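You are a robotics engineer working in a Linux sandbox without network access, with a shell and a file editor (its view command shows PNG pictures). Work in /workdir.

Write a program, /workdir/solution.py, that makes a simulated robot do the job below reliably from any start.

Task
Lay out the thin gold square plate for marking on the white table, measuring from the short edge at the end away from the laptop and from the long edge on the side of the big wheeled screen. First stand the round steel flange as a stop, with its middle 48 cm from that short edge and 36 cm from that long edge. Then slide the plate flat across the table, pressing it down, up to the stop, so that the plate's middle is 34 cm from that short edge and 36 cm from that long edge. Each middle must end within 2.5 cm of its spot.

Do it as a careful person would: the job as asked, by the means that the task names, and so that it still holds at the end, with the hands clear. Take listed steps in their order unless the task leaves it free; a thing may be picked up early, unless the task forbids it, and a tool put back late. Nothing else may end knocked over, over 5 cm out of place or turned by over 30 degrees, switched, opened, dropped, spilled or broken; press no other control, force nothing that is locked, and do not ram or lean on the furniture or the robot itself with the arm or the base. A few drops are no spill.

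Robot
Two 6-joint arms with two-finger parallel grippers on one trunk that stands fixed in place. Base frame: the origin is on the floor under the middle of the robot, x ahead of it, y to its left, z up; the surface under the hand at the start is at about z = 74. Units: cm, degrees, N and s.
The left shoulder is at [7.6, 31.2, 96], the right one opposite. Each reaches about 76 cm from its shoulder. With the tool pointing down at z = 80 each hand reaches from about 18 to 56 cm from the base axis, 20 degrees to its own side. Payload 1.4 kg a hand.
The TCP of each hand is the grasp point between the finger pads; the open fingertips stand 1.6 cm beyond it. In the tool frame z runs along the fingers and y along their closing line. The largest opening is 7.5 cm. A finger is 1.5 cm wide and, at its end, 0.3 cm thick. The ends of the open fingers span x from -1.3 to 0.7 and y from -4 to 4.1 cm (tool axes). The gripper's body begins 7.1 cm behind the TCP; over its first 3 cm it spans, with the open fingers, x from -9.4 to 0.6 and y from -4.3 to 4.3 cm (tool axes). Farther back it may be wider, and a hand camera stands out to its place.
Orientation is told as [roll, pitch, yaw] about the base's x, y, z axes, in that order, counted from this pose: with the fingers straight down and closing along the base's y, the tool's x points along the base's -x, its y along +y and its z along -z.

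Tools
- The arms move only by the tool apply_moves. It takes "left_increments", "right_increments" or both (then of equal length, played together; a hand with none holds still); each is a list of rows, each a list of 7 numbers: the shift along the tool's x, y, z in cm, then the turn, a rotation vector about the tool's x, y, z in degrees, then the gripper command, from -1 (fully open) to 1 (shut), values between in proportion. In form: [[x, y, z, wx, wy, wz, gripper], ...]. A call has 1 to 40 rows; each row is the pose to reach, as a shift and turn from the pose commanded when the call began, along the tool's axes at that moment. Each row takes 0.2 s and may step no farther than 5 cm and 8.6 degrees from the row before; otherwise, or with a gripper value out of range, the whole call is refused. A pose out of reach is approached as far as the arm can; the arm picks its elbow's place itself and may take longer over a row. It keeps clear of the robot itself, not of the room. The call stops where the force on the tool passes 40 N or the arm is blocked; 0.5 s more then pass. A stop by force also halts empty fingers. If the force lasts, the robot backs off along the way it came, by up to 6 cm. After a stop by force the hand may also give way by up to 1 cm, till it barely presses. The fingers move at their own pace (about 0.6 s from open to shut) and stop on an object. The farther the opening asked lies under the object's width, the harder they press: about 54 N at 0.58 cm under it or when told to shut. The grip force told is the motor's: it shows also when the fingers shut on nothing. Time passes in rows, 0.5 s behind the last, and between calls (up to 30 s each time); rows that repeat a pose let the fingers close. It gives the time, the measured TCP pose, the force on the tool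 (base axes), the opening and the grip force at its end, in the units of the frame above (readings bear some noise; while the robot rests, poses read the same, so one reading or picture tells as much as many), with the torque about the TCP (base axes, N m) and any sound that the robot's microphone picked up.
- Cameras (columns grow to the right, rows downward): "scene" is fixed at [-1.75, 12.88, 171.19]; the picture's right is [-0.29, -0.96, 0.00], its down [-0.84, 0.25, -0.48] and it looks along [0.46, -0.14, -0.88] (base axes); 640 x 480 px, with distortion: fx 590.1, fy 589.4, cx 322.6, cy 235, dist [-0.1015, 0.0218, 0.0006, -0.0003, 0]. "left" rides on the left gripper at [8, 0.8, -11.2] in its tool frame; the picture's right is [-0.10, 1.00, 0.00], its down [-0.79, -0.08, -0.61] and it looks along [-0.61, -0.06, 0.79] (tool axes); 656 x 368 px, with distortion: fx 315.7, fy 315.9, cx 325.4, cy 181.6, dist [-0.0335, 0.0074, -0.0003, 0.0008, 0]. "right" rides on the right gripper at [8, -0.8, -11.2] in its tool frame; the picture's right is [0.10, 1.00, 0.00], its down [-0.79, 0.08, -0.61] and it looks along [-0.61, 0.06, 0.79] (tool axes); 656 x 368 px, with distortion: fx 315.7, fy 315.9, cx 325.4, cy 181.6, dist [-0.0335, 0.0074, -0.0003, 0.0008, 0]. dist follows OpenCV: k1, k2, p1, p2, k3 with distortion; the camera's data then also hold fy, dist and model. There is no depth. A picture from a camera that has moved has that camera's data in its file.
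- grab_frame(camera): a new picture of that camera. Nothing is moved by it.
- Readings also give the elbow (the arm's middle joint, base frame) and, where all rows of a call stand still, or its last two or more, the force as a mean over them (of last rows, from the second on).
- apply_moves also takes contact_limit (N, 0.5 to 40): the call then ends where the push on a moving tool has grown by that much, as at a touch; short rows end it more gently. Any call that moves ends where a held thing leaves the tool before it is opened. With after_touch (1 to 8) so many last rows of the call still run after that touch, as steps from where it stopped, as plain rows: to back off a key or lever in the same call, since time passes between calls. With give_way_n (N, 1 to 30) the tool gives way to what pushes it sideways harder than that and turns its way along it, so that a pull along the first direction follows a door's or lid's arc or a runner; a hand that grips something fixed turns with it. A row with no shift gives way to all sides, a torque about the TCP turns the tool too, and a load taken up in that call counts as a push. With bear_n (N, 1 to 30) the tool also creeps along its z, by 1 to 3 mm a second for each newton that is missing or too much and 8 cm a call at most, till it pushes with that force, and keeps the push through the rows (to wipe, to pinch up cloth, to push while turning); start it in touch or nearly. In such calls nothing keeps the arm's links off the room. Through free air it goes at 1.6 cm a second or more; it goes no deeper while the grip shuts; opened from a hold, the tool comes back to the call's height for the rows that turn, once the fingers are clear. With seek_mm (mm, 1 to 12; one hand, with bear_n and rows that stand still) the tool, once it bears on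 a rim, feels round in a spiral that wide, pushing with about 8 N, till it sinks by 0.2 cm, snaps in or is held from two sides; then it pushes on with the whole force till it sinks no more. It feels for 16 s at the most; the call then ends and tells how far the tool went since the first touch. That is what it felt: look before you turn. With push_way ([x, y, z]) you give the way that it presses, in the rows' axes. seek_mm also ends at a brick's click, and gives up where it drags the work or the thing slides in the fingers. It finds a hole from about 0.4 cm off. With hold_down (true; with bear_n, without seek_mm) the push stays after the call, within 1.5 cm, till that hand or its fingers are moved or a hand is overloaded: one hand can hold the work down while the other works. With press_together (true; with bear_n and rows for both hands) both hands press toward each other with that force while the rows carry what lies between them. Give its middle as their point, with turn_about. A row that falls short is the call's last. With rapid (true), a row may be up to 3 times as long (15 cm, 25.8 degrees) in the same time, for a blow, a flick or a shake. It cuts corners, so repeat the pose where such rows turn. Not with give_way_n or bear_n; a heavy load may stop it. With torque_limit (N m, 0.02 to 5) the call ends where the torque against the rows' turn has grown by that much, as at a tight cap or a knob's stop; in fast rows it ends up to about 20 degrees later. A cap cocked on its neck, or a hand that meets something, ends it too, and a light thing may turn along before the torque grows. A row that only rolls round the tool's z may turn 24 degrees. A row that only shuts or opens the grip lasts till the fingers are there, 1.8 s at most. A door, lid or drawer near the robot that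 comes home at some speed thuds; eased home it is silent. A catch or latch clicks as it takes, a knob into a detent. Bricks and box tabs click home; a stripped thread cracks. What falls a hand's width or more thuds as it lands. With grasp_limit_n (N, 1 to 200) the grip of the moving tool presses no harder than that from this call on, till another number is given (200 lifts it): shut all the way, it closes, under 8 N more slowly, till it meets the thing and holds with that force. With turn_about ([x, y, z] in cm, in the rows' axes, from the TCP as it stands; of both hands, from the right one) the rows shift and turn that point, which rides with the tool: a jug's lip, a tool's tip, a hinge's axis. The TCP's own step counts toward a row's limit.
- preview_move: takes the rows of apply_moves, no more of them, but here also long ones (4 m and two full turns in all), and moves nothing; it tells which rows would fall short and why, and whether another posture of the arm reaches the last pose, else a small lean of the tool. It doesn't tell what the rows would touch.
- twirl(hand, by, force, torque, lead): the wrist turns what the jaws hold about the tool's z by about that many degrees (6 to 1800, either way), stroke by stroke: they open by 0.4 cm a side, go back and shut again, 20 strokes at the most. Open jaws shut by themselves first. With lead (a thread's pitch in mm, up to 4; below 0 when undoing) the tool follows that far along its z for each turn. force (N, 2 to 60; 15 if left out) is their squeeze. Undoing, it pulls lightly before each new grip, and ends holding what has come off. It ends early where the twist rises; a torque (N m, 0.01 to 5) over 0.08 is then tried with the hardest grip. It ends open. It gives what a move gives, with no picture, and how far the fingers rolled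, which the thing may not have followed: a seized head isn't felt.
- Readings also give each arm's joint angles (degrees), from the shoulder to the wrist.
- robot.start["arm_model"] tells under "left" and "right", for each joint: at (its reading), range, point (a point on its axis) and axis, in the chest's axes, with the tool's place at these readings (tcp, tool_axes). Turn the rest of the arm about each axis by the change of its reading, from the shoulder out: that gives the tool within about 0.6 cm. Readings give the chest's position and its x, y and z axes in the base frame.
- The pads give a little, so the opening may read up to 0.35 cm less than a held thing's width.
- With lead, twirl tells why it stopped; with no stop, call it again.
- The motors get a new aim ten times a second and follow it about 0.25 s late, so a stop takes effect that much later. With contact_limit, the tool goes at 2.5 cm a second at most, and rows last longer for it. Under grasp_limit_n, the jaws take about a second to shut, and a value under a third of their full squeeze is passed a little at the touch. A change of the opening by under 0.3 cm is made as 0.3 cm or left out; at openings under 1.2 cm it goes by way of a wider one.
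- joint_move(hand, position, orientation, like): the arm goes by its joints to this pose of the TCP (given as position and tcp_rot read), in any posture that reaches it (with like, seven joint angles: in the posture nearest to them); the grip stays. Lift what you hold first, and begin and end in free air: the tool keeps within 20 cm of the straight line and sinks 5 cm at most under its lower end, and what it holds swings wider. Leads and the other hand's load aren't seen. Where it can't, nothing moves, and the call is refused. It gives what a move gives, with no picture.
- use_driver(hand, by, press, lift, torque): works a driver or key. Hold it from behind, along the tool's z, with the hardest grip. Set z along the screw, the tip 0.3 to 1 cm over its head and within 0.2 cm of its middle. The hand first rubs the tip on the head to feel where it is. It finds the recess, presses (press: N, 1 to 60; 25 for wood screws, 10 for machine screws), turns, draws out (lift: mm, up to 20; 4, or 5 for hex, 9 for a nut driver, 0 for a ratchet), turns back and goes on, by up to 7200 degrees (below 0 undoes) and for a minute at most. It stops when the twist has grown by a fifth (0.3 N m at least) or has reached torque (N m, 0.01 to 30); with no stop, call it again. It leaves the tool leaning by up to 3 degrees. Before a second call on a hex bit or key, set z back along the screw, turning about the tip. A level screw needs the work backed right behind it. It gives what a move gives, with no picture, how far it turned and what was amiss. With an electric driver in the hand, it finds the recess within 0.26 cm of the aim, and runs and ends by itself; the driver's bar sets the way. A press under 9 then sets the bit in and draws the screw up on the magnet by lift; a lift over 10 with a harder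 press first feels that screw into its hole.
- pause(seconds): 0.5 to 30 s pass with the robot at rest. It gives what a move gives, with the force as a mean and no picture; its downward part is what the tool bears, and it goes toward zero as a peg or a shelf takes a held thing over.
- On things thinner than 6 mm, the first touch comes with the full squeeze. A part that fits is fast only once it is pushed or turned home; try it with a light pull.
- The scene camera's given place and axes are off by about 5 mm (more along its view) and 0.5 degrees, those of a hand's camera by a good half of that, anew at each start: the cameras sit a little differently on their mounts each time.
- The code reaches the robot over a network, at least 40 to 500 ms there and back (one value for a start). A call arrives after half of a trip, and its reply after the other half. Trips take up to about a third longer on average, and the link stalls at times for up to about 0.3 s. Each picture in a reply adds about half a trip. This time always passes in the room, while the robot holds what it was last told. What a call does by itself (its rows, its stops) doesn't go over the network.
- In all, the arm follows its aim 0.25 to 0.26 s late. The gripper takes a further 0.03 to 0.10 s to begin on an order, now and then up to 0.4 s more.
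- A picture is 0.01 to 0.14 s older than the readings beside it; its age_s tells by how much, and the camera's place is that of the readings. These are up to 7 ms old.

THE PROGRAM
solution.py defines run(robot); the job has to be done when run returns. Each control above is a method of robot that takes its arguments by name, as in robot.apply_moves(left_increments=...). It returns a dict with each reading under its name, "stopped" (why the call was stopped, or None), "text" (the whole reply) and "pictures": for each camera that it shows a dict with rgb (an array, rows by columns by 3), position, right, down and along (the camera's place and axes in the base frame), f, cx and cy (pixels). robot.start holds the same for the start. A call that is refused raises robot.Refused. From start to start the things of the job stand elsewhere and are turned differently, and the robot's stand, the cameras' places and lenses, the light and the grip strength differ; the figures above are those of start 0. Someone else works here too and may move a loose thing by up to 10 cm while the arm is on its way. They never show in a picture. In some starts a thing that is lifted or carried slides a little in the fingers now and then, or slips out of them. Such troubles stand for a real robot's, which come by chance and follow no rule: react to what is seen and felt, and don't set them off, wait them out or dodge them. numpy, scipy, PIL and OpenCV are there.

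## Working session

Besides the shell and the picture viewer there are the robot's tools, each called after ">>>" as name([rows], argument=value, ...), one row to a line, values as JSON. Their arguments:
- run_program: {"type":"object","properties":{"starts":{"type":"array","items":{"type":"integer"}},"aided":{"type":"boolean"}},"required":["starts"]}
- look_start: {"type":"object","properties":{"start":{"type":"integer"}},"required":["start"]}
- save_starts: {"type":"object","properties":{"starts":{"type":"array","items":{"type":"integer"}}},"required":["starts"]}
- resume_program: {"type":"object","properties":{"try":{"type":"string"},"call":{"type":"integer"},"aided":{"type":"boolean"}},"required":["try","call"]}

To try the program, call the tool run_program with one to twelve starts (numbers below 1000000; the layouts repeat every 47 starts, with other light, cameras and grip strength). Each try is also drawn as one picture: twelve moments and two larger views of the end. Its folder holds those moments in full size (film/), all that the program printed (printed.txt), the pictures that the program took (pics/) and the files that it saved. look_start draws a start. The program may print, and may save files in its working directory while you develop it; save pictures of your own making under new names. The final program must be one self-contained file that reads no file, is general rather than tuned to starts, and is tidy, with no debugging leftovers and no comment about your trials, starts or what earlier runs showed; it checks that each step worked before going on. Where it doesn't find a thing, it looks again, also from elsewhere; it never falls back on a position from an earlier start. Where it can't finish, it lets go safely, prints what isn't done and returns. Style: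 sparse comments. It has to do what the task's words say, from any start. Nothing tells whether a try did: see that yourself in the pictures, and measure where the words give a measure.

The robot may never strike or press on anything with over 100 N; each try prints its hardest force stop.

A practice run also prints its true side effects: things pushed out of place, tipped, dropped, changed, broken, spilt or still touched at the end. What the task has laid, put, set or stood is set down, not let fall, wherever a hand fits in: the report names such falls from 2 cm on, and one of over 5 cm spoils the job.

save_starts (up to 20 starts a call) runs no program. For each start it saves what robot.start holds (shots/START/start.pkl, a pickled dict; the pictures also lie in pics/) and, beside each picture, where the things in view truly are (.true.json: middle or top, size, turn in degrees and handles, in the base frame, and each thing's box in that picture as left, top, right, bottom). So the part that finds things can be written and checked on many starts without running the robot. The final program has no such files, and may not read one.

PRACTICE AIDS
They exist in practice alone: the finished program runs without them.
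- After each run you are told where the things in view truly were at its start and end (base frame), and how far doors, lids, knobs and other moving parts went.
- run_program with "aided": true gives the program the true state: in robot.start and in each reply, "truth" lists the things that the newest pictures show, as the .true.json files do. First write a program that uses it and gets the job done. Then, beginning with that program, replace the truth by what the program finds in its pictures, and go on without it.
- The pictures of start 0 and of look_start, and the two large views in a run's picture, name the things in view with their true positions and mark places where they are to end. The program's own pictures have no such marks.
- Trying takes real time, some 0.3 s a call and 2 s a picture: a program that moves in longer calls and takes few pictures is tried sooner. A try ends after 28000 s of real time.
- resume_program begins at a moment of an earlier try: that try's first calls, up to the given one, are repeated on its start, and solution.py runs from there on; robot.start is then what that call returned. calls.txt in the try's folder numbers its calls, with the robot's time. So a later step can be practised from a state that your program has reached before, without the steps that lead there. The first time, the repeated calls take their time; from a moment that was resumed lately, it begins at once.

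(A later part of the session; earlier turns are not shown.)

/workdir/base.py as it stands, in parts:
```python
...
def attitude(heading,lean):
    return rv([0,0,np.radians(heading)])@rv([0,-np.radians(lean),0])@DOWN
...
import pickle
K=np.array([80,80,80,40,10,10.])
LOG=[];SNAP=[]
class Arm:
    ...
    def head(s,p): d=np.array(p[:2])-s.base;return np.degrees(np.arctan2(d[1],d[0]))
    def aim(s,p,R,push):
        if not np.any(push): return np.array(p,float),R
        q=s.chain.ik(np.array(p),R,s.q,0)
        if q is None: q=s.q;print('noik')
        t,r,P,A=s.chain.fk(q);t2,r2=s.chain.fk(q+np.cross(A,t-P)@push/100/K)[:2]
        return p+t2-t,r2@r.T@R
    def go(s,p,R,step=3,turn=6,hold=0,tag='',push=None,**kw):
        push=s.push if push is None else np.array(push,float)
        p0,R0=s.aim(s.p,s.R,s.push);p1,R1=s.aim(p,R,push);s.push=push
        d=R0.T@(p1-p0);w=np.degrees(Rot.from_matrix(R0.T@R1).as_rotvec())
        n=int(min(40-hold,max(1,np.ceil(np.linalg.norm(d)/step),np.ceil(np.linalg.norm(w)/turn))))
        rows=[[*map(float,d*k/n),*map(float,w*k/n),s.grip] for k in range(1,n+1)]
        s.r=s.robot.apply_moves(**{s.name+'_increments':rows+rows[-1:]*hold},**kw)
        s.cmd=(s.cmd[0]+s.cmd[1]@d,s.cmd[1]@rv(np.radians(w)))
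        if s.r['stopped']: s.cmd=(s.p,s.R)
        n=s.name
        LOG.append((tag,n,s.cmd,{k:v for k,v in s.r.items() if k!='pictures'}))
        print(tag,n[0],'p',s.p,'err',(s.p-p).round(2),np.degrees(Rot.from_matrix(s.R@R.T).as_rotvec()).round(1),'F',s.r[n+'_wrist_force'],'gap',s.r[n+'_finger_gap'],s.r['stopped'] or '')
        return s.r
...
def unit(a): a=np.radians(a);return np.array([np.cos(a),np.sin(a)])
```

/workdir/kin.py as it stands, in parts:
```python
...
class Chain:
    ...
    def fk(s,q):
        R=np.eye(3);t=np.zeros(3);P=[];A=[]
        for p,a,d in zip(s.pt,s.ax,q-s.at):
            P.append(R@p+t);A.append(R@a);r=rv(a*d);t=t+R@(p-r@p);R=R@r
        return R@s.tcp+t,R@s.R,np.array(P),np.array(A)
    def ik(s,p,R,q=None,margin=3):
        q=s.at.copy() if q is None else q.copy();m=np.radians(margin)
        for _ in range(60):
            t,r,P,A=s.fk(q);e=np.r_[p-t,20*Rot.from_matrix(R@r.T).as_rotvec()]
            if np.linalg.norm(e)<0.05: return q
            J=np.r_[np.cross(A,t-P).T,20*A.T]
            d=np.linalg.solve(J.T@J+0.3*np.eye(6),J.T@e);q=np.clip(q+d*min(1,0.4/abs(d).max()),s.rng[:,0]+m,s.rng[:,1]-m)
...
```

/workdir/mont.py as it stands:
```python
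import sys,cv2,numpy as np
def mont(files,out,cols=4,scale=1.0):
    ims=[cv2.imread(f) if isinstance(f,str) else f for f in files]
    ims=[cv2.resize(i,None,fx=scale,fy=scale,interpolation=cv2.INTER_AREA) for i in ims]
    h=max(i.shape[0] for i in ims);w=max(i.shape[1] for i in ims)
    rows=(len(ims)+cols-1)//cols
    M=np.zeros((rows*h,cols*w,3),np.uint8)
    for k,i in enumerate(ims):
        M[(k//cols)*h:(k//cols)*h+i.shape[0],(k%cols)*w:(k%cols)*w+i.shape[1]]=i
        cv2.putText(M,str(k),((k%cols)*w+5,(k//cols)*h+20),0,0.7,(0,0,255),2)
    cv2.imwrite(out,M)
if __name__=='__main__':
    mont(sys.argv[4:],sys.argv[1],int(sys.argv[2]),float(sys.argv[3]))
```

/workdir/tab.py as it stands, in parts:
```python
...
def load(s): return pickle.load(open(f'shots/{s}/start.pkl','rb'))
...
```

>>> run_program(starts=[0,21,10,78,39,2], aided=true)

```text
start 0: the program ran to its end; ended at 88 s after 55 calls; force stops 0; side effects: none; picture: runs/006_start0/film.png
truly, at the start (base frame, cm): steel flange middle [56.1, 19.3, 75.6], turned -59.0 degrees; window table top [91.1, 12.1, 74.0], turned -165.0 degrees; build plate middle [34.2, -7.8, 74.7], turned -165.0 degrees
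truly, at the end (base frame, cm): steel flange middle [63.6, -0.4, 75.6], turned -74.0 degrees; window table top [91.1, 12.1, 74.0], turned -165.0 degrees; build plate middle [46.7, -2.9, 74.7], turned -166.0 degrees
-0.01  0.  ] [-0.   0.1 -0.1] F [-0.7, -0.1, 0.5] gap 7.5 
up l p [59.7   2.35 79.25] err [ 0.1   0.04 -1.75] [-0.3 -0.6  0. ] F [7.8, -3.9, -1.9] gap 7.5 
    [([63.6, -0.4, 75.6], -74.0, 0), ([34.2, -7.8, 74.7], -165.0, 0)]
up l p [51.19  6.61 90.63] err [ 0.47 -0.29  0.63] [-0.2 -1.1  0.1] F [7.0, -3.2, -0.2] gap 7.5 
park r p [ 37.51 -33.16 102.57] err [-0.49  0.84 -0.43] [-0.5 -0.2 -3. ] F [-4.2, 1.5, -3.2] gap 7.5 
park l p [ 22.79  54.   103.07] err [ 0.79 -2.    0.07] [ 0.  -0.9  0.6] F [-0.7, -3.7, -2.5] gap 7.5 
    [([63.6, -0.4, 75.6], -74.0, 0), ([34.2, -7.8, 74.7], -165.0, 0)]
lean 15.0 turn 0.0
hover r p [ 29.67 -12.28  88.76] err [0.15 0.05 0.76] [ 0.7 -0.5  0.5] F [0.5, -0.4, 1.6] gap 7.5 
    [([63.6, -0.4, 75.6], -74.0, 0), ([34.2, -7.8, 74.7], -165.0, 0)]
hover r p [34.13 -9.38 79.47] err [-0.39 -0.37 -0.53] [-0.1  0.7 -0. ] F [-3.2, -0.9, 0.1] gap 7.5 
    [([63.6, -0.4, 75.6], -74.0, 0), ([34.2, -7.8, 74.7], -165.0, 0)]
touch r p [34.88 -8.61 76.04] err [0.36 0.4  0.54] [ 0.2 -0.1  0.1] F [2.4, 0.6, 3.5] gap 7.5 
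press r p [34.77 -8.68 75.9 ] err [-0.11 -0.07 -0.14] [ 0.4  0.1 -0.1] F [-0.5, -2.3, 12.2] gap 7.48 
    [([63.6, -0.4, 75.6], -74.0, 0), ([34.2, -7.8, 74.7], -165.0, 0)]
slide r p [37.17 -8.09 75.93] err [-1.75 -0.65  0.03] [-1.9  4.1 -0. ] F [-0.2, -0.5, 12.9] gap 7.5 
    [([63.6, -0.4, 75.6], -74.0, 0), ([36.1, -7.2, 74.7], -165.0, 0)]
slide r p [44.22 -5.24 75.95] err [0.76 0.58 0.02] [ 1.8 -1.9  0.4] F [-4.4, -1.6, 10.7] gap 7.5 
    [([63.6, -0.4, 75.6], -74.0, 0), ([43.3, -4.1, 74.7], -165.0, 0)]
slide r p [47.8  -4.   75.95] err [-0.06  0.25  0.  ] [0.4 0.1 0. ] F [-7.6, -3.4, 8.9] gap 7.5 
    [([63.6, -0.4, 75.6], -74.0, 0), ([46.7, -2.9, 74.7], -166.0, 0)]
slide r p [47.81 -4.   75.97] err [-0.05  0.25  0.02] [0.2 0.4 0. ] F [-3.4, -0.1, 10.0] gap 7.5 
    [([63.6, -0.4, 75.6], -74.0, 0), ([46.7, -2.9, 74.7], -166.0, 0)]
    [([63.6, -0.4, 75.6], -74.0, 0), ([46.7, -2.9, 74.7], -166.0, 0)]
ease r p [47.87 -3.97 76.12] err [0.06 0.03 0.15] [ 0.1 -0.4  0.2] F [0.6, 1.8, 0.6] gap 7.5 
up r p [43.53 -7.41 87.51] err [ 0.66 -0.12 -0.61] [-0.6 -2.1 -0.3] F [5.1, 4.1, 0.3] gap 7.5 
    [([63.6, -0.4, 75.6], -74.0, 0), ([46.7, -2.9, 74.7], -166.0, 0)]
park r p [ 37.76 -33.07 102.22] err [-0.24  0.93 -0.78] [-0.3  0.3 -2.2] F [0.6, 1.2, -1.3] gap 7.5 
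park l p [ 22.39  55.05 102.91] err [ 0.39 -0.95 -0.09] [ 0.1 -0.7  0.2] F [-0.9, -3.1, -1.6] gap 7.5 
    [([63.6, -0.4, 75.6], -74.0, 0), ([46.7, -2.9, 74.7], -166.0, 0)]

start 21: the program ran to its end; ended at 68 s after 55 calls; force stops 0; side effects: none; picture: runs/006_start21/film.png
truly, at the start (base frame, cm): steel flange middle [53.8, 23.5, 74.9], turned -123.0 degrees; window table top [96.4, 6.4, 73.2], turned -171.0 degrees; build plate middle [37.7, -7.4, 74.0], turned -171.0 degrees
truly, at the end (base frame, cm): steel flange middle [64.7, -0.8, 74.9], turned -136.0 degrees; window table top [96.4, 6.4, 73.2], turned -171.0 degrees; build plate middle [50.9, -12.0, 74.0], turned 170.0 degrees
 -0.1] gap 7.44 
up l p [63.1  -1.22 77.42] err [-0.75 -0.84 -2.78] [-0.  -1.4  0.2] F [10.2, -4.5, -0.3] gap 7.47 
    [([64.7, -0.8, 74.9], -136.0, 0), ([37.7, -7.4, 74.0], -171.0, 0)]
up l p [54.97  4.23 88.96] err [-0.03 -0.03 -0.24] [ 0.1  1.1 -0. ] F [6.3, -3.8, -0.7] gap 7.44 
park r p [ 37.78 -33.49 102.53] err [-0.22  0.51 -0.47] [-0.6 -0.2 -2.4] F [2.6, 0.1, 1.5] gap 7.51 
park l p [ 23.17  54.51 102.83] err [ 1.17 -1.49 -0.17] [-0.4 -1.2  0.2] F [-1.7, -2.5, -2.9] gap 7.44 
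    [([64.7, -0.8, 74.9], -136.0, 0), ([37.7, -7.4, 74.0], -171.0, 0)]
lean 15.0 turn 0.0
hover r p [ 32.72 -11.49  88.01] err [-0.01  0.21  0.81] [ 1.1 -0.6  0.4] F [-2.7, -2.3, 0.8] gap 7.51 
    [([64.7, -0.8, 74.9], -136.0, 0), ([37.7, -7.4, 74.0], -171.0, 0)]
hover r p [37.6  -8.85 78.69] err [-0.3  -0.22 -0.51] [-0.5  0.8 -0.3] F [-4.5, -1.7, 0.2] gap 7.51 
    [([64.7, -0.8, 74.9], -136.0, 0), ([41.0, -14.2, 74.0], -170.0, 0)]
touch r p [38.17 -8.36 76.45] err [0.27 0.27 1.75] [ 0.4 -0.   0.1] F [-1.4, -2.0, 11.7] gap 7.47 
press r p [38.04 -8.3  76.29] err [-0.13  0.06 -0.16] [1.  0.8 0.3] F [-4.3, -4.7, 20.4] gap 7.47 
    [([64.7, -0.8, 74.9], -136.0, 0), ([41.0, -14.2, 74.0], -170.0, 0)]
slide r p [38.62 -8.34 76.18] err [-3.83 -0.79 -0.11] [-1.6  8.4  1.3] F [-10.3, -4.2, 20.5] gap 7.51 
    [([64.7, -0.8, 74.9], -136.0, 0), ([41.0, -14.2, 74.0], -170.0, 0)]
slide r p [50.48 -4.92 76.4 ] err [3.34 1.51 0.22] [ 3.6 -7.8 -1. ] F [-7.1, -3.5, 10.6] gap 7.51 
    [([64.7, -0.8, 74.9], -136.0, 0), ([50.5, -11.6, 74.0], 171.0, 0)]
slide r p [51.5  -5.14 76.43] err [-0.19  0.2   0.03] [-0.1  0.  -0.2] F [-8.1, -1.7, 8.8] gap 7.51 
    [([64.7, -0.8, 74.9], -136.0, 0), ([50.9, -12.0, 74.0], 170.0, 0)]
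slide r p [51.52 -5.14 76.43] err [-0.17  0.2   0.  ] [-0.1  0.  -0.2] F [-8.4, -1.5, 9.1] gap 7.51 
    [([64.7, -0.8, 74.9], -136.0, 0), ([50.9, -12.0, 74.0], 170.0, 0)]
    [([64.7, -0.8, 74.9], -136.0, 0), ([50.9, -12.0, 74.0], 170.0, 0)]
ease r p [51.66 -5.13 76.59] err [0.14 0.01 0.16] [-0.  -0.   0.4] F [-3.6, 0.4, 2.8] gap 7.51 
up r p [46.92 -8.8  87.4 ] err [ 0.42 -0.61 -1.19] [-2.1 -0.9 -0.4] F [2.5, 1.2, -1.1] gap 7.51 
    [([64.7, -0.8, 74.9], -136.0, 0), ([50.9, -12.0, 74.0], 170.0, 0)]
park r p [ 38.02 -33.19 102.55] err [ 0.02  0.81 -0.45] [-0.8 -0.4 -2.4] F [-1.3, 0.2, -2.7] gap 7.51 
park l p [ 22.58  55.13 102.85] err [ 0.58 -0.87 -0.15] [ 0.2 -0.7  0.2] F [-1.1, -2.7, -2.8] gap 7.44 
    [([64.7, -0.8, 74.9], -136.0, 0), ([50.9, -12.0, 74.0], 170.0, 0)]

start 10: the program ran to its end; ended at 64 s after 55 calls; force stops 0; side effects: none; picture: runs/006_start10/film.png
truly, at the start (base frame, cm): steel flange middle [46.8, 37.3, 76.4], turned 62.0 degrees; window table top [91.0, 26.7, 74.7], turned -160.0 degrees; build plate middle [29.8, 6.7, 75.5], turned 141.0 degrees
truly, at the end (base frame, cm): steel flange middle [64.0, 12.8, 76.4], turned 34.0 degrees; window table top [91.0, 26.7, 74.7], turned -160.0 degrees; build plate middle [29.8, 6.7, 75.5], turned 141.0 degrees
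64.64 12.54 77.5 ] err [0.02 0.11 0.07] [0. 0. 0.] F [1.1, -0.5, 0.2] gap 7.48 
up l p [60.68 13.46 79.99] err [ 0.34 -0.36 -1.71] [-0.4 -0.4 -0.5] F [10.1, -2.0, -1.2] gap 7.48 
    [([64.0, 12.8, 76.4], 34.0, 0), ([29.8, 6.7, 75.5], 141.0, 0)]
up l p [50.78 16.24 90.93] err [ 0.02 -0.44  0.23] [ 0.1 -1.2 -0.1] F [5.2, -1.7, 0.3] gap 7.48 
park r p [ 37.77 -33.42 102.59] err [-0.23  0.58 -0.41] [-0.5 -0.9 -1.5] F [-1.6, 0.6, -1.6] gap 7.5 
park l p [ 22.97  54.7  102.94] err [ 0.97 -1.3  -0.06] [-0.2 -0.7  1.3] F [-2.0, -2.8, -3.6] gap 7.48 
    [([64.0, 12.8, 76.4], 34.0, 0), ([29.8, 6.7, 75.5], 141.0, 0)]
lean 24.59272970470632 turn 59.0
hover r p [23.14  3.87 89.25] err [-0.17 -0.01  0.55] [0.2 1.  0. ] F [-1.6, -4.4, -1.9] gap 7.5 
    [([64.0, 12.8, 76.4], 34.0, 0), ([29.8, 6.7, 75.5], 141.0, 0)]
hover r p [28.9   5.83 80.86] err [-0.11  0.1   0.16] [-0.  -0.2 -0.2] F [-3.6, -4.1, 0.2] gap 7.5 
    [([64.0, 12.8, 76.4], 34.0, 0), ([29.8, 6.7, 75.5], 141.0, 0)]
touch r p [29.18  6.18 80.06] err [0.17 0.45 3.86] [ 0.6 -0.6 -0.2] F [-1.3, -1.2, 1.3] gap 7.5 
press r p [29.21  6.21 80.06] err [0.03 0.03 0.  ] [ 0.7 -0.6 -0.2] F [0.3, 2.0, 0.8] gap 7.5 
    [([64.0, 12.8, 76.4], 34.0, 0), ([29.8, 6.7, 75.5], 141.0, 0)]
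slide r p [36.91  5.43 80.18] err [ 1.19 -0.6   0.12] [-0.8 -2.1 -1.6] F [-1.9, -2.6, 0.5] gap 7.5 
    [([64.0, 12.8, 76.4], 34.0, 0), ([29.8, 6.7, 75.5], 141.0, 0)]
slide r p [42.71  6.37 79.83] err [ 0.07  0.03 -0.35] [-0.6 -0.6  0.2] F [-1.9, -0.9, 0.0] gap 7.5 
    [([64.0, 12.8, 76.4], 34.0, 0), ([29.8, 6.7, 75.5], 141.0, 0)]
slide r p [49.14  6.89 79.39] err [-0.21  0.25 -0.44] [-0.5  0.3 -0.1] F [-9.3, -7.1, -0.6] gap 7.5 
    [([64.0, 12.8, 76.4], 34.0, 0), ([29.8, 6.7, 75.5], 141.0, 0)]
slide r p [49.17  6.56 78.54] err [-0.18 -0.08 -0.85] [-0.2  0.9  0.1] F [3.9, 3.6, -0.2] gap 7.5 
    [([64.0, 12.8, 76.4], 34.0, 0), ([29.8, 6.7, 75.5], 141.0, 0)]
    [([64.0, 12.8, 76.4], 34.0, 0), ([29.8, 6.7, 75.5], 141.0, 0)]
ease r p [49.46  7.99 82.04] err [0.29 1.43 3.5 ] [ 4.3 -1.3  0.9] F [0.8, 0.8, -1.3] gap 7.5 
up r p [48.24  2.42 94.5 ] err [0.13 0.28 0.46] [1.1 0.  0.1] F [-6.2, -4.6, -0.7] gap 7.5 
    [([64.0, 12.8, 76.4], 34.0, 0), ([29.8, 6.7, 75.5], 141.0, 0)]
park r p [ 39.06 -31.15 102.49] err [ 1.06  2.85 -0.51] [ 1.3 -1.  -1. ] F [3.5, 0.1, 2.2] gap 7.5 
park l p [ 22.56  55.27 102.87] err [ 0.56 -0.73 -0.13] [ 0.  -0.6  0.5] F [-0.8, -3.6, -2.9] gap 7.48 
    [([64.0, 12.8, 76.4], 34.0, 0), ([29.8, 6.7, 75.5], 141.0, 0)]

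start 78: the program ran to its end; ended at 77 s after 55 calls; force stops 0; side effects: none; picture: runs/006_start78/film.png
truly, at the start (base frame, cm): steel flange middle [32.7, 4.4, 76.0], turned -149.0 degrees; window table top [49.8, 46.7, 74.3], turned -78.0 degrees; build plate middle [66.4, -11.3, 75.1], turned -78.0 degrees; computer mouse middle [32.6, 51.2, 76.2], turned -79.0 degrees; remote control middle [58.7, 40.7, 75.2], turned 1.0 degrees
truly, at the end (base frame, cm): steel flange middle [59.1, 18.2, 76.0], turned -118.0 degrees; window table top [49.8, 46.7, 74.3], turned -78.0 degrees; build plate middle [65.2, -6.0, 75.1], turned -73.0 degrees; computer mouse middle [32.6, 51.2, 76.2], turned -79.0 degrees; laptop lid middle [40.1, 94.6, 87.3], turned to 12.0 degrees (shut -89.0, open 12.0)
truly, parts that move: laptop lid turns from -89 (shut) to 12 (open) degrees: 12 at the start, 12 to 12 on the way, 12 at the end
4] gap 7.51 
up l p [56.26 19.14 79.19] err [ 0.22  0.1  -2.11] [ 0.2 -0.4  0.3] F [7.7, -1.2, -0.5] gap 7.51 
    [([59.1, 18.2, 76.0], -118.0, 0), ([66.4, -11.3, 75.1], -78.0, 0)]
up l p [46.64 21.14 90.72] err [ 0.37 -0.04  0.42] [ 0.1 -0.7 -0.5] F [7.1, -1.2, 0.9] gap 7.51 
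park r p [ 37.98 -33.5  102.19] err [-0.02  0.5  -0.81] [-0.5  0.5 -2.2] F [2.5, -0.3, -0.6] gap 7.51 
park l p [ 22.14  55.29 102.78] err [ 0.14 -0.71 -0.22] [-0.1 -0.4  1. ] F [-1.5, -4.6, -4.3] gap 7.51 
    [([59.1, 18.2, 76.0], -118.0, 0), ([66.4, -11.3, 75.1], -78.0, 0)]
lean 45.0 turn 0.0
hover r p [ 62.02 -13.4   89.54] err [-0.09  0.02  1.24] [ 0.5 -0.9  0.4] F [-1.8, -2.0, 0.7] gap 7.51 
    [([59.1, 18.2, 76.0], -118.0, 0), ([66.4, -11.3, 75.1], -78.0, 0)]
hover r p [ 68.08 -11.05  80.7 ] err [ 0.46 -0.01  0.4 ] [ 0.1 -1.1 -0.1] F [-10.8, -4.2, 0.0] gap 7.51 
    [([59.1, 18.2, 76.0], -118.0, 0), ([66.4, -11.3, 75.1], -78.0, 0)]
touch r p [ 67.84 -11.04  76.95] err [0.22 0.   1.15] [ 0.1 -0.6 -0.1] F [-1.8, -1.3, 5.0] gap 7.51 
press r p [ 68.26 -10.76  76.57] err [ 0.42  0.28 -0.38] [ 0.7 -1.  -0.1] F [-12.8, -4.3, 13.2] gap 7.51 
    [([59.1, 18.2, 76.0], -118.0, 0), ([66.9, -11.1, 75.1], -78.0, 0)]
slide r p [66.59 -3.96 76.66] err [0.21 2.56 0.09] [ 2.1 -2.9  3.3] F [0.5, 0.2, 8.8] gap 7.51 
    [([59.1, 18.2, 76.0], -118.0, 0), ([67.1, -10.6, 75.1], -79.0, 0)]
slide r p [65.93 -2.98 76.62] err [ 0.83 -1.12 -0.04] [-0.6 -0.6 -1.2] F [3.0, -1.4, 6.8] gap 7.51 
    [([59.1, 18.2, 76.0], -118.0, 0), ([66.9, -10.5, 75.1], -78.0, 0)]
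slide r p [64.63 -0.82 76.57] err [ 0.77 -3.48 -0.05] [-2.4  1.6 -4.9] F [-5.9, -12.3, 10.0] gap 7.42 
    [([59.1, 18.2, 76.0], -118.0, 0), ([65.9, -9.3, 75.1], -77.0, 0)]
slide r p [64.23  0.55 76.64] err [ 0.37 -2.11  0.07] [-2.4  1.1 -2.8] F [-4.0, -12.6, 10.5] gap 7.42 
    [([59.1, 18.2, 76.0], -118.0, 0), ([65.9, -9.3, 75.1], -77.0, 0)]
    [([59.1, 18.2, 76.0], -118.0, 0), ([65.9, -9.3, 75.1], -77.0, 0)]
ease r p [62.82  4.13 77.04] err [-1.41  3.58  0.4 ] [ 2.  -0.   4.1] F [-3.5, -3.3, 3.7] gap 7.51 
up r p [57.02  1.65 87.17] err [-0.29 -0.1  -1.87] [-0.1  3.5  1. ] F [2.8, 1.6, -1.2] gap 7.51 
    [([59.1, 18.2, 76.0], -118.0, 0), ([65.2, -6.0, 75.1], -73.0, 0)]
park r p [ 38.13 -32.83 102.2 ] err [ 0.13  1.17 -0.8 ] [ 1.1 -0.2 -1.8] F [0.8, 0.5, 0.1] gap 7.51 
park l p [ 21.99  55.83 102.79] err [-0.01 -0.17 -0.21] [ 0.5 -0.2 -0.3] F [0.5, -0.4, -0.6] gap 7.51 
    [([59.1, 18.2, 76.0], -118.0, 0), ([65.2, -6.0, 75.1], -73.0, 0)]

start 39: the program ran to its end; ended at 87 s after 55 calls; force stops 0; side effects: none; picture: runs/006_start39/film.png
truly, at the start (base frame, cm): steel flange middle [54.4, 18.2, 75.1], turned 41.0 degrees; window table top [95.9, 12.6, 73.4], turned -164.0 degrees; build plate middle [32.1, -0.4, 74.2], turned -49.0 degrees
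truly, at the end (base frame, cm): steel flange middle [69.6, -0.1, 75.1], turned 19.0 degrees; window table top [95.9, 12.6, 73.4], turned -164.0 degrees; build plate middle [49.0, -6.9, 74.2], turned -25.0 degrees
.11 0.08] [-0.  -0.   0.1] F [-0.4, 1.5, 0.5] gap 7.5 
up l p [63.89  2.21 78.63] err [-0.66  0.01 -1.77] [ 0.6  1.3 -0.6] F [4.5, -1.5, -2.0] gap 7.5 
    [([69.6, -0.1, 75.1], 19.0, 0), ([32.1, -0.4, 74.2], -49.0, 0)]
up l p [55.93  6.33 89.7 ] err [ 0.41 -0.16  0.3 ] [-0.1 -0.2  0. ] F [8.4, -3.5, -0.9] gap 7.5 
park r p [ 37.78 -33.33 102.39] err [-0.22  0.67 -0.61] [-0.5  0.1 -2.3] F [-0.1, 2.5, -1.7] gap 7.5 
park l p [ 22.04  54.94 102.85] err [ 0.04 -1.06 -0.15] [-0.3 -1.3  0.3] F [-1.6, -3.9, -3.1] gap 7.5 
    [([69.6, -0.1, 75.1], 19.0, 0), ([32.1, -0.4, 74.2], -49.0, 0)]
lean 16.59317604885721 turn 65.0
hover r p [27.07 -0.27 87.87] err [ 0.01 -0.21  0.47] [ 0.6 -0.6  0.2] F [-4.0, -5.4, -0.4] gap 7.5 
    [([69.6, -0.1, 75.1], 19.0, 0), ([32.1, -0.4, 74.2], -49.0, 0)]
hover r p [32.81  0.42 79.48] err [-0.23 -0.    0.08] [-0.7 -0.2 -0.1] F [-3.3, -3.6, 0.4] gap 7.5 
    [([69.6, -0.1, 75.1], 19.0, 0), ([32.1, -0.4, 74.2], -49.0, 0)]
touch r p [33.53  0.95 75.82] err [0.49 0.53 0.92] [ 0.5 -0.5 -0.2] F [-0.9, -1.0, 5.3] gap 7.49 
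press r p [33.41  0.98 75.61] err [-0.12  0.03 -0.21] [1.  0.7 0.3] F [-2.6, -3.2, 12.5] gap 7.49 
    [([69.6, -0.1, 75.1], 19.0, 0), ([32.1, -0.4, 74.2], -49.0, 0)]
slide r p [39.65 -0.64 75.56] err [ 0.04  0.56 -0.05] [ 1.2 -0.1 -0.4] F [-4.4, 0.7, 11.1] gap 7.5 
    [([69.6, -0.1, 75.1], 19.0, 0), ([37.1, -2.2, 74.2], -37.0, 0)]
slide r p [46.18 -3.59 75.49] err [-0.2  -0.71 -0.07] [-1.8  0.1 -0.6] F [-6.6, 0.0, 9.3] gap 7.5 
    [([69.6, -0.1, 75.1], 19.0, 0), ([42.5, -5.5, 74.2], -26.0, 0)]
slide r p [52.76 -5.02 75.47] err [-0.19 -0.52 -0.02] [-2.4  0.5  0.3] F [-9.3, -2.5, 9.9] gap 7.47 
    [([69.6, -0.1, 75.1], 19.0, 0), ([49.0, -6.9, 74.2], -26.0, 0)]
slide r p [52.77 -4.99 75.48] err [-0.18 -0.49  0.01] [-1.6  0.3  0.2] F [-5.2, 1.3, 12.3] gap 7.46 
    [([69.6, -0.1, 75.1], 19.0, 0), ([49.0, -6.9, 74.2], -26.0, 0)]
    [([69.6, -0.1, 75.1], 19.0, 0), ([49.0, -6.9, 74.2], -26.0, 0)]
ease r p [52.89 -4.73 75.77] err [0.12 0.26 0.29] [ 1.4 -0.3 -0.3] F [8.2, 3.8, 0.4] gap 7.49 
up r p [ 51.19 -10.23  86.01] err [ 0.39  0.12 -1.76] [ 1.  -0.3  0.2] F [4.4, 1.6, -1.5] gap 7.5 
    [([69.6, -0.1, 75.1], 19.0, 0), ([49.0, -6.9, 74.2], -25.0, 0)]
park r p [ 38.77 -32.8  101.92] err [ 0.77  1.2  -1.08] [ 1.3  0.2 -0.9] F [2.1, 1.0, -0.4] gap 7.5 
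park l p [ 22.03  55.45 102.81] err [ 0.03 -0.55 -0.19] [ 0.  -0.6  0.4] F [-1.8, -5.6, -4.9] gap 7.5 
    [([69.6, -0.1, 75.1], 19.0, 0), ([49.0, -6.9, 74.2], -25.0, 0)]

start 2: the program ran to its end; ended at 79 s after 55 calls; force stops 0; side effects: none; picture: runs/006_start2/film.png
truly, at the start (base frame, cm): steel flange middle [57.1, 26.4, 74.8], turned -168.0 degrees; window table top [91.2, 12.2, 73.1], turned -171.0 degrees; build plate middle [32.6, -2.0, 73.9], turned -171.0 degrees
truly, at the end (base frame, cm): steel flange middle [62.3, 3.5, 74.8], turned 172.0 degrees; window table top [91.2, 12.2, 73.1], turned -171.0 degrees; build plate middle [46.1, 1.3, 73.9], turned -167.0 degrees
r [ 0.63 -0.37 -0.06] [-0.8 -1.6 -0. ] F [-7.0, 3.0, 2.7] gap 7.5 
up l p [58.51  5.29 78.57] err [-0.07  0.03 -1.53] [ 0.5  0.4 -0.2] F [10.9, -5.7, -3.2] gap 7.5 
    [([62.3, 3.5, 74.8], 172.0, 0), ([32.6, -2.0, 73.9], -171.0, 0)]
up l p [50.    9.37 89.44] err [ 0.47 -0.15  0.34] [-0.3 -0.6 -0.2] F [6.2, -2.2, -0.9] gap 7.5 
park r p [ 37.85 -33.42 102.55] err [-0.15  0.58 -0.45] [-0.5 -0.3 -2.1] F [-0.7, 1.0, -0.9] gap 7.5 
park l p [ 22.12  54.8  102.85] err [ 0.12 -1.2  -0.15] [-0.1 -0.9  0.5] F [-0.8, -4.3, -3.2] gap 7.5 
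    [([62.3, 3.5, 74.8], 172.0, 0), ([32.6, -2.0, 73.9], -171.0, 0)]
lean 15.0 turn 0.0
hover r p [28.28 -6.84 87.66] err [0.05 0.28 0.56] [ 0.8 -0.4  0.1] F [-0.2, -2.0, 2.1] gap 7.5 
    [([62.3, 3.5, 74.8], 172.0, 0), ([32.6, -2.0, 73.9], -171.0, 0)]
hover r p [32.42 -3.54 78.87] err [-0.38 -0.31 -0.23] [-0.2  0.4 -0.3] F [-7.1, -5.2, 1.1] gap 7.5 
    [([62.3, 3.5, 74.8], 172.0, 0), ([32.6, -2.0, 73.9], -171.0, 0)]
touch r p [33.09 -2.94 75.32] err [0.29 0.29 0.72] [ 0.  -0.4  0.1] F [-1.8, -1.5, 5.3] gap 7.48 
press r p [33.06 -3.   75.21] err [-0.03 -0.06 -0.11] [-0.4 -0.3  0.1] F [-5.4, -3.7, 15.3] gap 7.48 
    [([62.3, 3.5, 74.8], 172.0, 0), ([32.6, -2.0, 73.9], -171.0, 0)]
slide r p [36.75 -2.81 75.17] err [-0.56 -0.79 -0.04] [-2.   1.  -0.7] F [-7.3, -2.8, 12.1] gap 7.48 
    [([62.3, 3.5, 74.8], 172.0, 0), ([36.0, -1.9, 73.9], -169.0, 0)]
slide r p [41.97 -1.12 75.18] err [ 0.   -0.36  0.01] [-1.2  0.2  0.2] F [-8.0, -4.1, 10.8] gap 7.48 
    [([62.3, 3.5, 74.8], 172.0, 0), ([41.2, -0.3, 73.9], -168.0, 0)]
slide r p [46.87  0.6  75.2 ] err [0.38 0.14 0.02] [ 0.  -1.  -0.1] F [-11.4, -7.1, 11.5] gap 7.48 
    [([62.3, 3.5, 74.8], 172.0, 0), ([46.1, 1.3, 73.9], -167.0, 0)]
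slide r p [46.86  0.6  75.24] err [0.37 0.14 0.04] [ 0.1 -0.6 -0.1] F [-8.6, -4.9, 9.8] gap 7.48 
    [([62.3, 3.5, 74.8], 172.0, 0), ([46.1, 1.3, 73.9], -167.0, 0)]
    [([62.3, 3.5, 74.8], 172.0, 0), ([46.1, 1.3, 73.9], -167.0, 0)]
ease r p [46.8   0.75 75.46] err [-0.06  0.15  0.22] [0.8 0.2 0.2] F [4.1, 2.6, 2.3] gap 7.5 
up r p [42.44 -2.94 86.06] err [ 0.21  0.2  -1.4 ] [1.8 0.6 0.1] F [5.7, 4.2, -0.8] gap 7.5 
    [([62.3, 3.5, 74.8], 172.0, 0), ([46.1, 1.3, 73.9], -167.0, 0)]
park r p [ 38.3  -32.65 101.93] err [ 0.3   1.35 -1.07] [ 0.4  0.6 -2.1] F [1.4, -0.3, -2.1] gap 7.5 
park l p [ 22.01  55.2  102.77] err [ 0.01 -0.8  -0.23] [ 0.2 -0.3  0.1] F [-0.3, -2.3, -1.7] gap 7.5 
    [([62.3, 3.5, 74.8], 172.0, 0), ([46.1, 1.3, 73.9], -167.0, 0)]
```

```bash
cd /workdir; cat > an.py <<'E'
import pickle,numpy as np,glob
from mont import mont
def data(run): return pickle.load(open(glob.glob(f'runs/{run}/**/data.pkl',recursive=True)[0],'rb'))
E
python3 - <<'E'
from an import *
from kin import *
LOG,SNAP,st=data('006_start10')
for tag,n,cmd,r in LOG:
    if tag in('touch','press'): print([l for l in r['text'].split('\n') if not l.startswith(('left','chest','time','right_w','right_g','right_f','right_m'))])
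# stiffness
X=[];Y=[]
for s in [0,21,78,39,2]:
    LOG,SNAP,st=data(f'006_start{s}')
    x=[];y=[]
    for tag,n,cmd,r in LOG:
        ex=[l for l in r['text'].split('\n') if not l.startswith(('left','chest','time','right'))]
        if ex: print(s,tag,n,str(ex)[:230])
        c=Chain(st['arm_model'][n],np.array(st['chest position']));q=np.radians(r[n+'_joint angles'])[c.k]
        qc=c.ik(*cmd,q,0)
        if qc is None: continue
        t,R,P,A=c.fk(q);tau=-(np.cross(A,t-P)@r[n+'_wrist_force']/100+A@r[n+'_wrist_torque'])
        x.append(qc-q);y.append(tau)
    x=np.array(x);y=np.array(y);print(s,'K',((x*y).sum(0)/(x*x).sum(0)).round(1),((y*y).sum(0)/(x*y).sum(0)).round(1))
ims=[]
for s in (78,39):
    LOG,SNAP,st=data(f'006_start{s}')
    L=[r['pictures'][k]['rgb'][...,::-1].copy() for tag,k,r,T in SNAP if tag in('press','slide') and k=='right']
    ims+=[L[0],L[1],L[3]]
mont(ims,'v/m1.png',3,.75)
E
for s in 21 39 78; do grep -E '^(goal|lean|down|shut|lift|carry|hover l|set|open)' -A1 runs/006_start$s/printed.txt | grep -v '^--' | head -19 | grep -v '^pre'| sed 's/), (.*//' | cut -c1-120; done
```

```text
['right_position: [29.18, 6.18, 80.06]', 'right_tcp_rot: [0.4, -25.3, 17.6]', 'right_joint angles: [60.1, 34.5, 0.0, 102.4, 23.7, 106.5, 39.5]', 'right_elbow: [14.5, -15.3, 117.7]', "right hand out of reach, approached as far as the arm can: row 3 (row 3: the arm would meet the robot's body; short by 0.7 cm and 0.0 degrees)", "right joints allow a turn about the tool's z of: [0.0, -110.0]"]
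['right_position: [29.21, 6.21, 80.06]', 'right_tcp_rot: [0.5, -25.4, 17.6]', 'right_joint angles: [60.0, 34.5, 0.0, 102.5, 23.4, 106.5, 39.5]', 'right_elbow: [14.5, -15.29, 117.79]', "right hand out of reach, approached as far as the arm can: row 1 (row 1: the arm would meet the robot's body; short by 0.4 cm and 1.0 degrees)", "right joints allow a turn about the tool's z of: [0.0, -110.0]"]
0 K [-1.6 -4.2  3.3  6.8 -2.3  0.2] [-183.1 -228.4   68.7   36.1  -32.     2.8]
21 K [11.5 -1.5 -2.2 12.6  7.3  0.9] [  162.4 -1393.5   -68.6    16.5    22.3     2.8]
78 K [ 45.7 -11.8   4.7   8.3   6.7  -2. ] [  54.  -135.    37.9   74.1    8.6  -20.5]
39 K [ 25.2 -10.2   4.5   8.5   3.8   0.8] [ 399.4 -159.8   38.2   40.1   36.6   12.2]
2 K [-14.9  -9.6   0.5  17.    3.1   0.4] [-154.7 -138.7  708.5   45.8    7.1    4.5]
goal [67.39508764 -2.24378731]
lean 50.0
down l p [55.03 23.31 76.72] err [ 1.23 -0.19  1.32] [-0.5 -3.  -0. ] F [-0.6, -1.1, 4.5] gap 6.4 
    [([53.8, 23.5, 74.9], -123.0, 0
shut l p [55.33 23.14 77.02] err [ 0.3  -0.17  0.3 ] [-0.3 -0.8 -0.2] F [-0.5, -0.3, 3.9] gap 3.66 
    [([53.8, 23.9, 74.9], -120.0, 0
lift l p [54.8  23.25 77.17] err [-0.53  0.11 -1.35] [ 0.4  2.  -0.5] F [-0.5, -0.1, -7.9] gap 3.66 
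    [([53.0, 24.0, 75.0], -120.0, 1
carry l p [67.61 -0.81 77.94] err [ 0.21  1.43 -0.58] [1.1 0.3 1.5] F [-4.5, 1.7, -1.3] gap 3.66 
    [([64.7, -0.3, 75.0], -139.0, 1
hover l p [66.96 -2.3  77.69] err [-0.44 -0.06  0.07] [0.6 0.4 0.1] F [-3.7, 2.7, 0.2] gap 3.66 
set l p [68.13 -1.65 77.72] err [0.73 0.59 1.2 ] [-0.6 -1.6  0.5] F [-2.5, 3.1, 4.4] gap 3.66 
    [([65.2, -1.0, 74.9], -140.0, 0
open l p [68.27 -1.46 77.91] err [0.14 0.19 0.19] [ 0.1 -0.1  0.3] F [1.8, -0.6, -0.1] gap 7.44 
up l p [63.1  -1.22 77.42] err [-0.75 -0.84 -2.78] [-0.  -1.4  0.2] F [10.2, -4.5, -0.3] gap 7.47 
lean 15.0 turn 0.0
hover r p [ 32.72 -11.49  88.01] err [-0.01  0.21  0.81] [ 1.1 -0.6  0.4] F [-2.7, -2.3, 0.8] gap 7.51 
goal [68.16469855  0.48583254]
lean 50.0
down l p [54.51 18.24 75.66] err [0.11 0.04 0.06] [ 0.1 -0.2  0.3] F [-1.6, 0.5, 2.9] gap 6.4 
    [([54.4, 18.2, 75.1], 41.0, 0
shut l p [54.52 18.17 75.66] err [ 0.01 -0.07  0.  ] [-0.1 -0.1 -0.2] F [-2.4, 1.3, 3.3] gap 3.94 
    [([54.5, 18.3, 75.1], 41.0, 0
lift l p [54.05 18.42 75.96] err [-0.47  0.25 -1.2 ] [0.4 2.  0. ] F [0.0, -1.2, -7.5] gap 3.94 
    [([53.8, 18.4, 75.3], 41.0, 2
carry l p [67.49  1.02 77.78] err [-0.67  0.53  0.62] [1.1 1.8 0.5] F [-4.8, 2.6, -3.8] gap 3.94 
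    [([67.6, 1.3, 77.1], 30.0, 2
hover l p [68.6   0.39 76.65] err [ 0.44 -0.1   0.39] [ 0.1 -0.5 -0.1] F [-8.6, 4.0, -2.3] gap 3.87 
set l p [69.45 -0.29 76.2 ] err [ 1.29 -0.78  1.04] [-1.6 -3.4 -0.3] F [-3.2, 2.1, 2.8] gap 3.86 
    [([69.6, -0.1, 75.1], 19.0, 0
open l p [69.58 -0.18 76.28] err [0.13 0.11 0.08] [-0.  -0.   0.1] F [-0.4, 1.5, 0.5] gap 7.5 
up l p [63.89  2.21 78.63] err [-0.66  0.01 -1.77] [ 0.6  1.3 -0.6] F [4.5, -1.5, -2.0] gap 7.5 
lean 16.59317604885721 turn 65.0
hover r p [27.07 -0.27 87.87] err [ 0.01 -0.21  0.47] [ 0.6 -0.6  0.2] F [-4.0, -5.4, -0.4] gap 7.5 
goal [59.94994113 18.18721874]
lean 25.0
down l p [33.01  4.   76.92] err [ 0.31 -0.4   0.42] [-0.  -0.3 -0.1] F [-0.7, 1.8, 4.6] gap 6.4 
    [([32.7, 4.4, 76.0], -149.0, 0
shut l p [33.22  3.89 76.91] err [ 0.21 -0.11 -0.01] [-0.3 -0.4  0.1] F [0.7, -0.1, 3.4] gap 3.83 
    [([32.5, 4.1, 76.0], -150.0, 0
lift l p [32.55  4.68 77.15] err [-0.67  0.79 -1.26] [1.9 1.8 0.2] F [0.0, -0.3, -7.3] gap 3.83 
    [([31.7, 4.9, 76.2], -150.0, 2
carry l p [59.92 17.44 79.75] err [-0.03 -0.75  1.34] [-1.2 -0.4 -0.8] F [-15.0, 3.0, -5.6] gap 3.83 
    [([59.0, 17.3, 78.5], -119.0, 3
hover l p [60.28 18.18 78.01] err [ 0.33 -0.01  0.5 ] [-0.5 -0.   0.3] F [0.0, 0.3, -4.1] gap 3.83 
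set l p [60.03 18.23 77.09] err [0.08 0.04 0.68] [ 0.  -0.4  0.5] F [2.6, -0.4, 5.3] gap 3.83 
    [([59.1, 18.2, 76.0], -118.0, 0
open l p [60.01 18.19 77.14] err [-0.02 -0.04  0.05] [-0.1  0.1 -0. ] F [0.9, 0.5, 0.4] gap 7.51 
up l p [56.26 19.14 79.19] err [ 0.22  0.1  -2.11] [ 0.2 -0.4  0.3] F [7.7, -1.2, -0.5] gap 7.51 
lean 45.0 turn 0.0
hover r p [ 62.02 -13.4   89.54] err [-0.09  0.02  1.24] [ 0.5 -0.9  0.4] F [-1.8, -2.0, 0.7] gap 7.51 
```

View /workdir/v/m1.png

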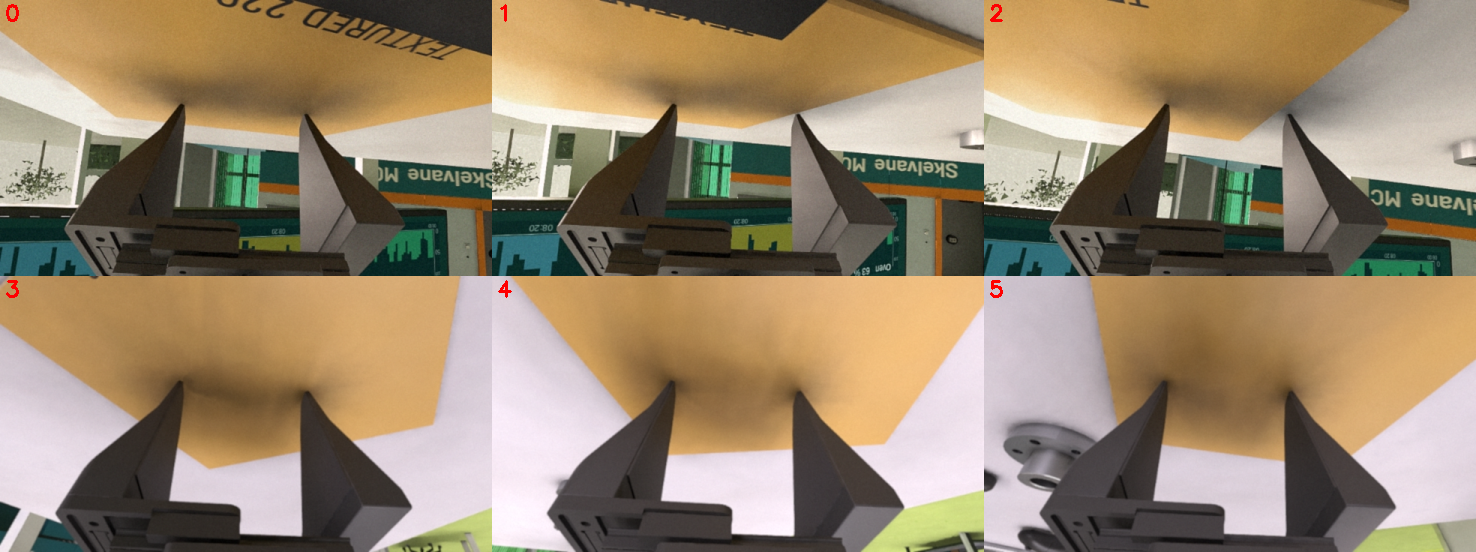

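```bash
cd /workdir; python3 - <<'E'
from an import *
from kin import *
np.set_printoptions(suppress=True,linewidth=200)
LOG,SNAP,st=data('006_start39')
for tag,n,cmd,r in LOG:
    c=Chain(st['arm_model'][n],np.array(st['chest position']));q=np.radians(r[n+'_joint angles'])[c.k]
    qc=c.ik(*cmd,q,0)
    if qc is None: print(tag,'noik');continue
    t,R,P,A=c.fk(q);tau=-(np.cross(A,t-P)@r[n+'_wrist_force']/100+A@r[n+'_wrist_torque'])
    print(tag,n[0],(cmd[0]-t).round(1),'dq',np.degrees(qc-q).round(1),'tau',tau.round(1))
E
```

```text
park noik
park noik
pre l [ 0.4 -0.2 -0. ] dq [ 0.2  0.7 -0.7 -0.2  0.2  0.2] tau [ 0.5 -0.1 -1.5 -0.9 -0.2  0.1]
pre l [ 0.3 -0.1 -0.1] dq [ 0.3  0.8 -0.3 -1.   0.6  0.1] tau [ 0.9  0.1 -1.6 -0.8 -0.3  0.1]
above l [-0.  -0.  -0.5] dq [ 0.1  0.9 -0.4  0.2  0.3 -0. ] tau [ 0.3  0.1 -1.1 -0.5 -0.1 -0. ]
down l [-0.2 -0.1 -0.6] dq [ 0.1  0.9 -0.3  0.2 -0.1 -0.1] tau [ 0.1  1.   0.2  0.1 -0.1 -0. ]
shut l [-0.2  0.1 -0.6] dq [-0.   0.8 -0.3  0.5 -0.  -0.1] tau [ 0.3  1.1 -0.   0.1 -0.1  0. ]
lift l [ 2.1 -0.7  3.2] dq [ 0.2 -2.4 -1.1 -1.9  0.1 -0.1] tau [-0.5 -3.4 -2.  -0.9  0.1 -0.1]
carry l [ 2.4 -1.5  5.1] dq [ 0.3 -1.7 -2.4 -4.7 -0.2 -0.5] tau [ 0.3 -3.6 -2.8 -1.7 -0.1 -0.1]
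hover l [ 2.1 -1.4  4.8] dq [ 0.2 -2.9  0.7 -6.2 -0.4 -0.1] tau [-0.  -3.2 -2.8 -2.  -0.  -0. ]
set l [-0.4 -0.1 -0.9] dq [ 0.2  0.   1.5 -0.8 -0.2 -0.1] tau [ 0.3  1.2  0.5 -0.2 -0.   0.1]
open l [-0.5 -0.2 -1. ] dq [ 0.3  0.1  1.6 -0.8 -0.1 -0.1] tau [ 0.8  0.1  0.  -0.1 -0.2  0.1]
up l [ 0.2 -0.2  0.8] dq [ 0.1 -0.5 -0.6  0.5  0.3  0.3] tau [ 0.4 -0.4  0.6  0.6 -0.   0. ]
up l [-0.3 -0.1  0.5] dq [ 0.3 -1.   0.8 -0.2  0.3  0.3] tau [ 0.3  0.1  2.2  1.5 -0.1 -0. ]
park noik
park noik
hover r [-2.3 -2.1  1.2] dq [ 1.  -7.5  6.9 -0.3 -1.2 -3.8] tau [-0.1 -0.7 -2.3 -1.7  0.   0.3]
hover r [-2.2 -1.6  1.2] dq [ 0.5 -6.7  8.2 -2.7 -1.8 -4.1] tau [-0.  -0.7 -1.8 -1.2  0.   0.1]
touch r [-2.7 -2.   0.2] dq [ 0.6 -5.7 10.1 -4.9 -1.9 -4.2] tau [ 0.1  1.8  0.7 -0.2  0.  -0. ]
press r [-3.9 -3.6 -1.7] dq [ 1.  -3.  10.8 -3.9 -0.5 -4. ] tau [ 0.1  4.3  1.3 -0.6  0.3  0. ]
slide r [-2.7 -4.  -1.7] dq [-0.3 -2.7  9.7 -2.8  2.1 -5.6] tau [-1.5  4.1  1.4 -0.4  0.8 -0.2]
slide r [-2.5 -2.6 -2. ] dq [-0.1 -2.   9.1 -3.   1.1 -5.9] tau [-1.6  3.   0.2 -1.3  0.6 -0.4]
slide r [-2.5 -1.5 -2.7] dq [-0.  -3.6 13.6 -6.8 -0.6 -5.1] tau [-1.1  3.3  0.  -1.9  0.1 -0.3]
slide r [-2.4 -1.1 -2.8] dq [-0.1 -3.5 13.6 -7.9 -1.7 -4.5] tau [-1.8  5.6  2.2 -0.7  0.2 -0.2]
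ease r [-1.9  0.4  0.2] dq [ 0.8 -6.3 12.1 -6.2 -2.8 -4.2] tau [ 0.2  2.   2.7  2.2 -0.1  0.3]
up r [-1.8 -0.4  1.7] dq [ 0.  -5.3  5.6  0.6 -2.1 -5.1] tau [ 0.2 -0.2  0.9  1.2 -0.1  0.1]
park noik
park noik
```

```bash
cd /workdir; python3 - <<'E'
from an import *
LOG,SNAP,st=data('006_start39')
for tag,n,cmd,r in LOG:
    if tag in('slide','press','hover'): print(tag,[(t['name'][:5],t['centre'],t['yaw']) for t in r['truth'] if 'centre' in t])
E
python3 - <<'E'
s=open('/workdir/base.py').read()
s=s.replace("p0,R0=s.aim(s.p,s.R,s.push);","p0,R0=s.cmd;").replace("        print(tag,n[0]","        ex=[l for l in s.r['text'].split('\\n') if 'reach' in l]\n        if ex: s.cmd=(s.p,s.R);say(ex)\n        say(tag,n[0]").replace("LOG=[];","def say(*a): print(*a,file=open('log.txt','a'))\nLOG=[];").replace("80,80,80,40","80,80,80,25").replace("print('noik')","say('noik')")
open('/workdir/base.py','w').write(s)
E
cat base.py - > solution.py <<'E'
def run(robot):
    try: job(robot)
    finally: pickle.dump((LOG,SNAP,{k:v for k,v in robot.start.items()}),open('data.pkl','wb'))
def job(robot):
    A=Arm(robot,'right');st=robot.start
    T={t['name']:t for t in st['truth']}
    def plate():
        r=robot.grab_frame(camera='right');T.update({t['name']:t for t in r['truth']});SNAP.append(('p','right',r,dict(T)))
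        a=T['build plate']['yaw']+180
        return np.array(T['build plate']['centre'][:2])-1.25*unit(a+90),a
    z=T['build plate']['foot_top_z'][0]+.1
    pl,a=plate();home=pl+[8,0]
    for lean,N,grip in [(10,8,-1),(10,16,-1),(10,25,-1),(0,16,-1),(25,16,-1),(35,16,-1),(44,16,-1),(44,25,-1),(35,16,1)]:
        h=A.head(home);R=attitude(h,lean);A.grip=grip
        A.go([*pl,z+5],R,tag='hover');A.go([*pl,z+1.9],R,step=1,tag='touch');A.go([*pl,z+1.9],R,step=1,push=[0,0,-N],tag='press')
        pl,a=plate();at=pl.copy();out=[]
        for to,dh in ((home+3*unit(h),0),(home+3*unit(h)-6*unit(h+90),0),(home+3*unit(h)-6*unit(h+90),20),(home+3*unit(h)-6*unit(h+90),0),(home+3*unit(h),0),(home-3*unit(h),0)):
            p0=A.p;R0=A.R;d=to-at;n=np.linalg.norm(d);at=to
            A.go([*to,z+1.9],attitude(h+dh,lean),step=.6,turn=2.5,push=[*(0.3*N*d/max(n,1)),-N],tag='slide')
            p2,a2=plate();dp=(A.p-p0)[:2]
            out.append(f"{np.linalg.norm(p2-pl):.1f}/{np.linalg.norm(dp):.1f}/{n:.1f} r{(a2-a+180)%360-180:.0f}/{np.degrees(Rot.from_matrix(A.R@R0.T).as_rotvec()[2]):.0f} F{A.r['right_wrist_force'][2]:.0f}");pl,a=p2,a2
        print(lean,N,grip,' | '.join(out))
        A.go(A.p,A.R,step=1,push=[0,0,0],tag='ease');A.go(A.p+[0,0,4],R,tag='up')
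E
```

```text
hover [('steel', [68.5, 0.6, 75.3], 22.0), ('build', [32.1, -0.4, 74.2], -49.0), ('remot', [90.6, 3.2, 74.3], -85.0), ('compu', [98.9, 30.1, 75.3], -165.0)]
hover [('steel', [69.6, -0.1, 75.1], 19.0), ('build', [32.1, -0.4, 74.2], -49.0)]
hover [('steel', [69.6, -0.1, 75.1], 19.0), ('build', [32.1, -0.4, 74.2], -49.0)]
press [('steel', [69.6, -0.1, 75.1], 19.0), ('build', [32.1, -0.4, 74.2], -49.0)]
slide [('steel', [69.6, -0.1, 75.1], 19.0), ('build', [37.1, -2.2, 74.2], -37.0)]
slide [('steel', [69.6, -0.1, 75.1], 19.0), ('build', [42.5, -5.5, 74.2], -26.0), ('remot', [90.6, 3.2, 74.3], -85.0)]
slide [('steel', [69.6, -0.1, 75.1], 19.0), ('build', [49.0, -6.9, 74.2], -26.0), ('remot', [90.6, 3.2, 74.3], -85.0)]
slide [('steel', [69.6, -0.1, 75.1], 19.0), ('build', [49.0, -6.9, 74.2], -26.0), ('remot', [90.6, 3.2, 74.3], -85.0)]
```

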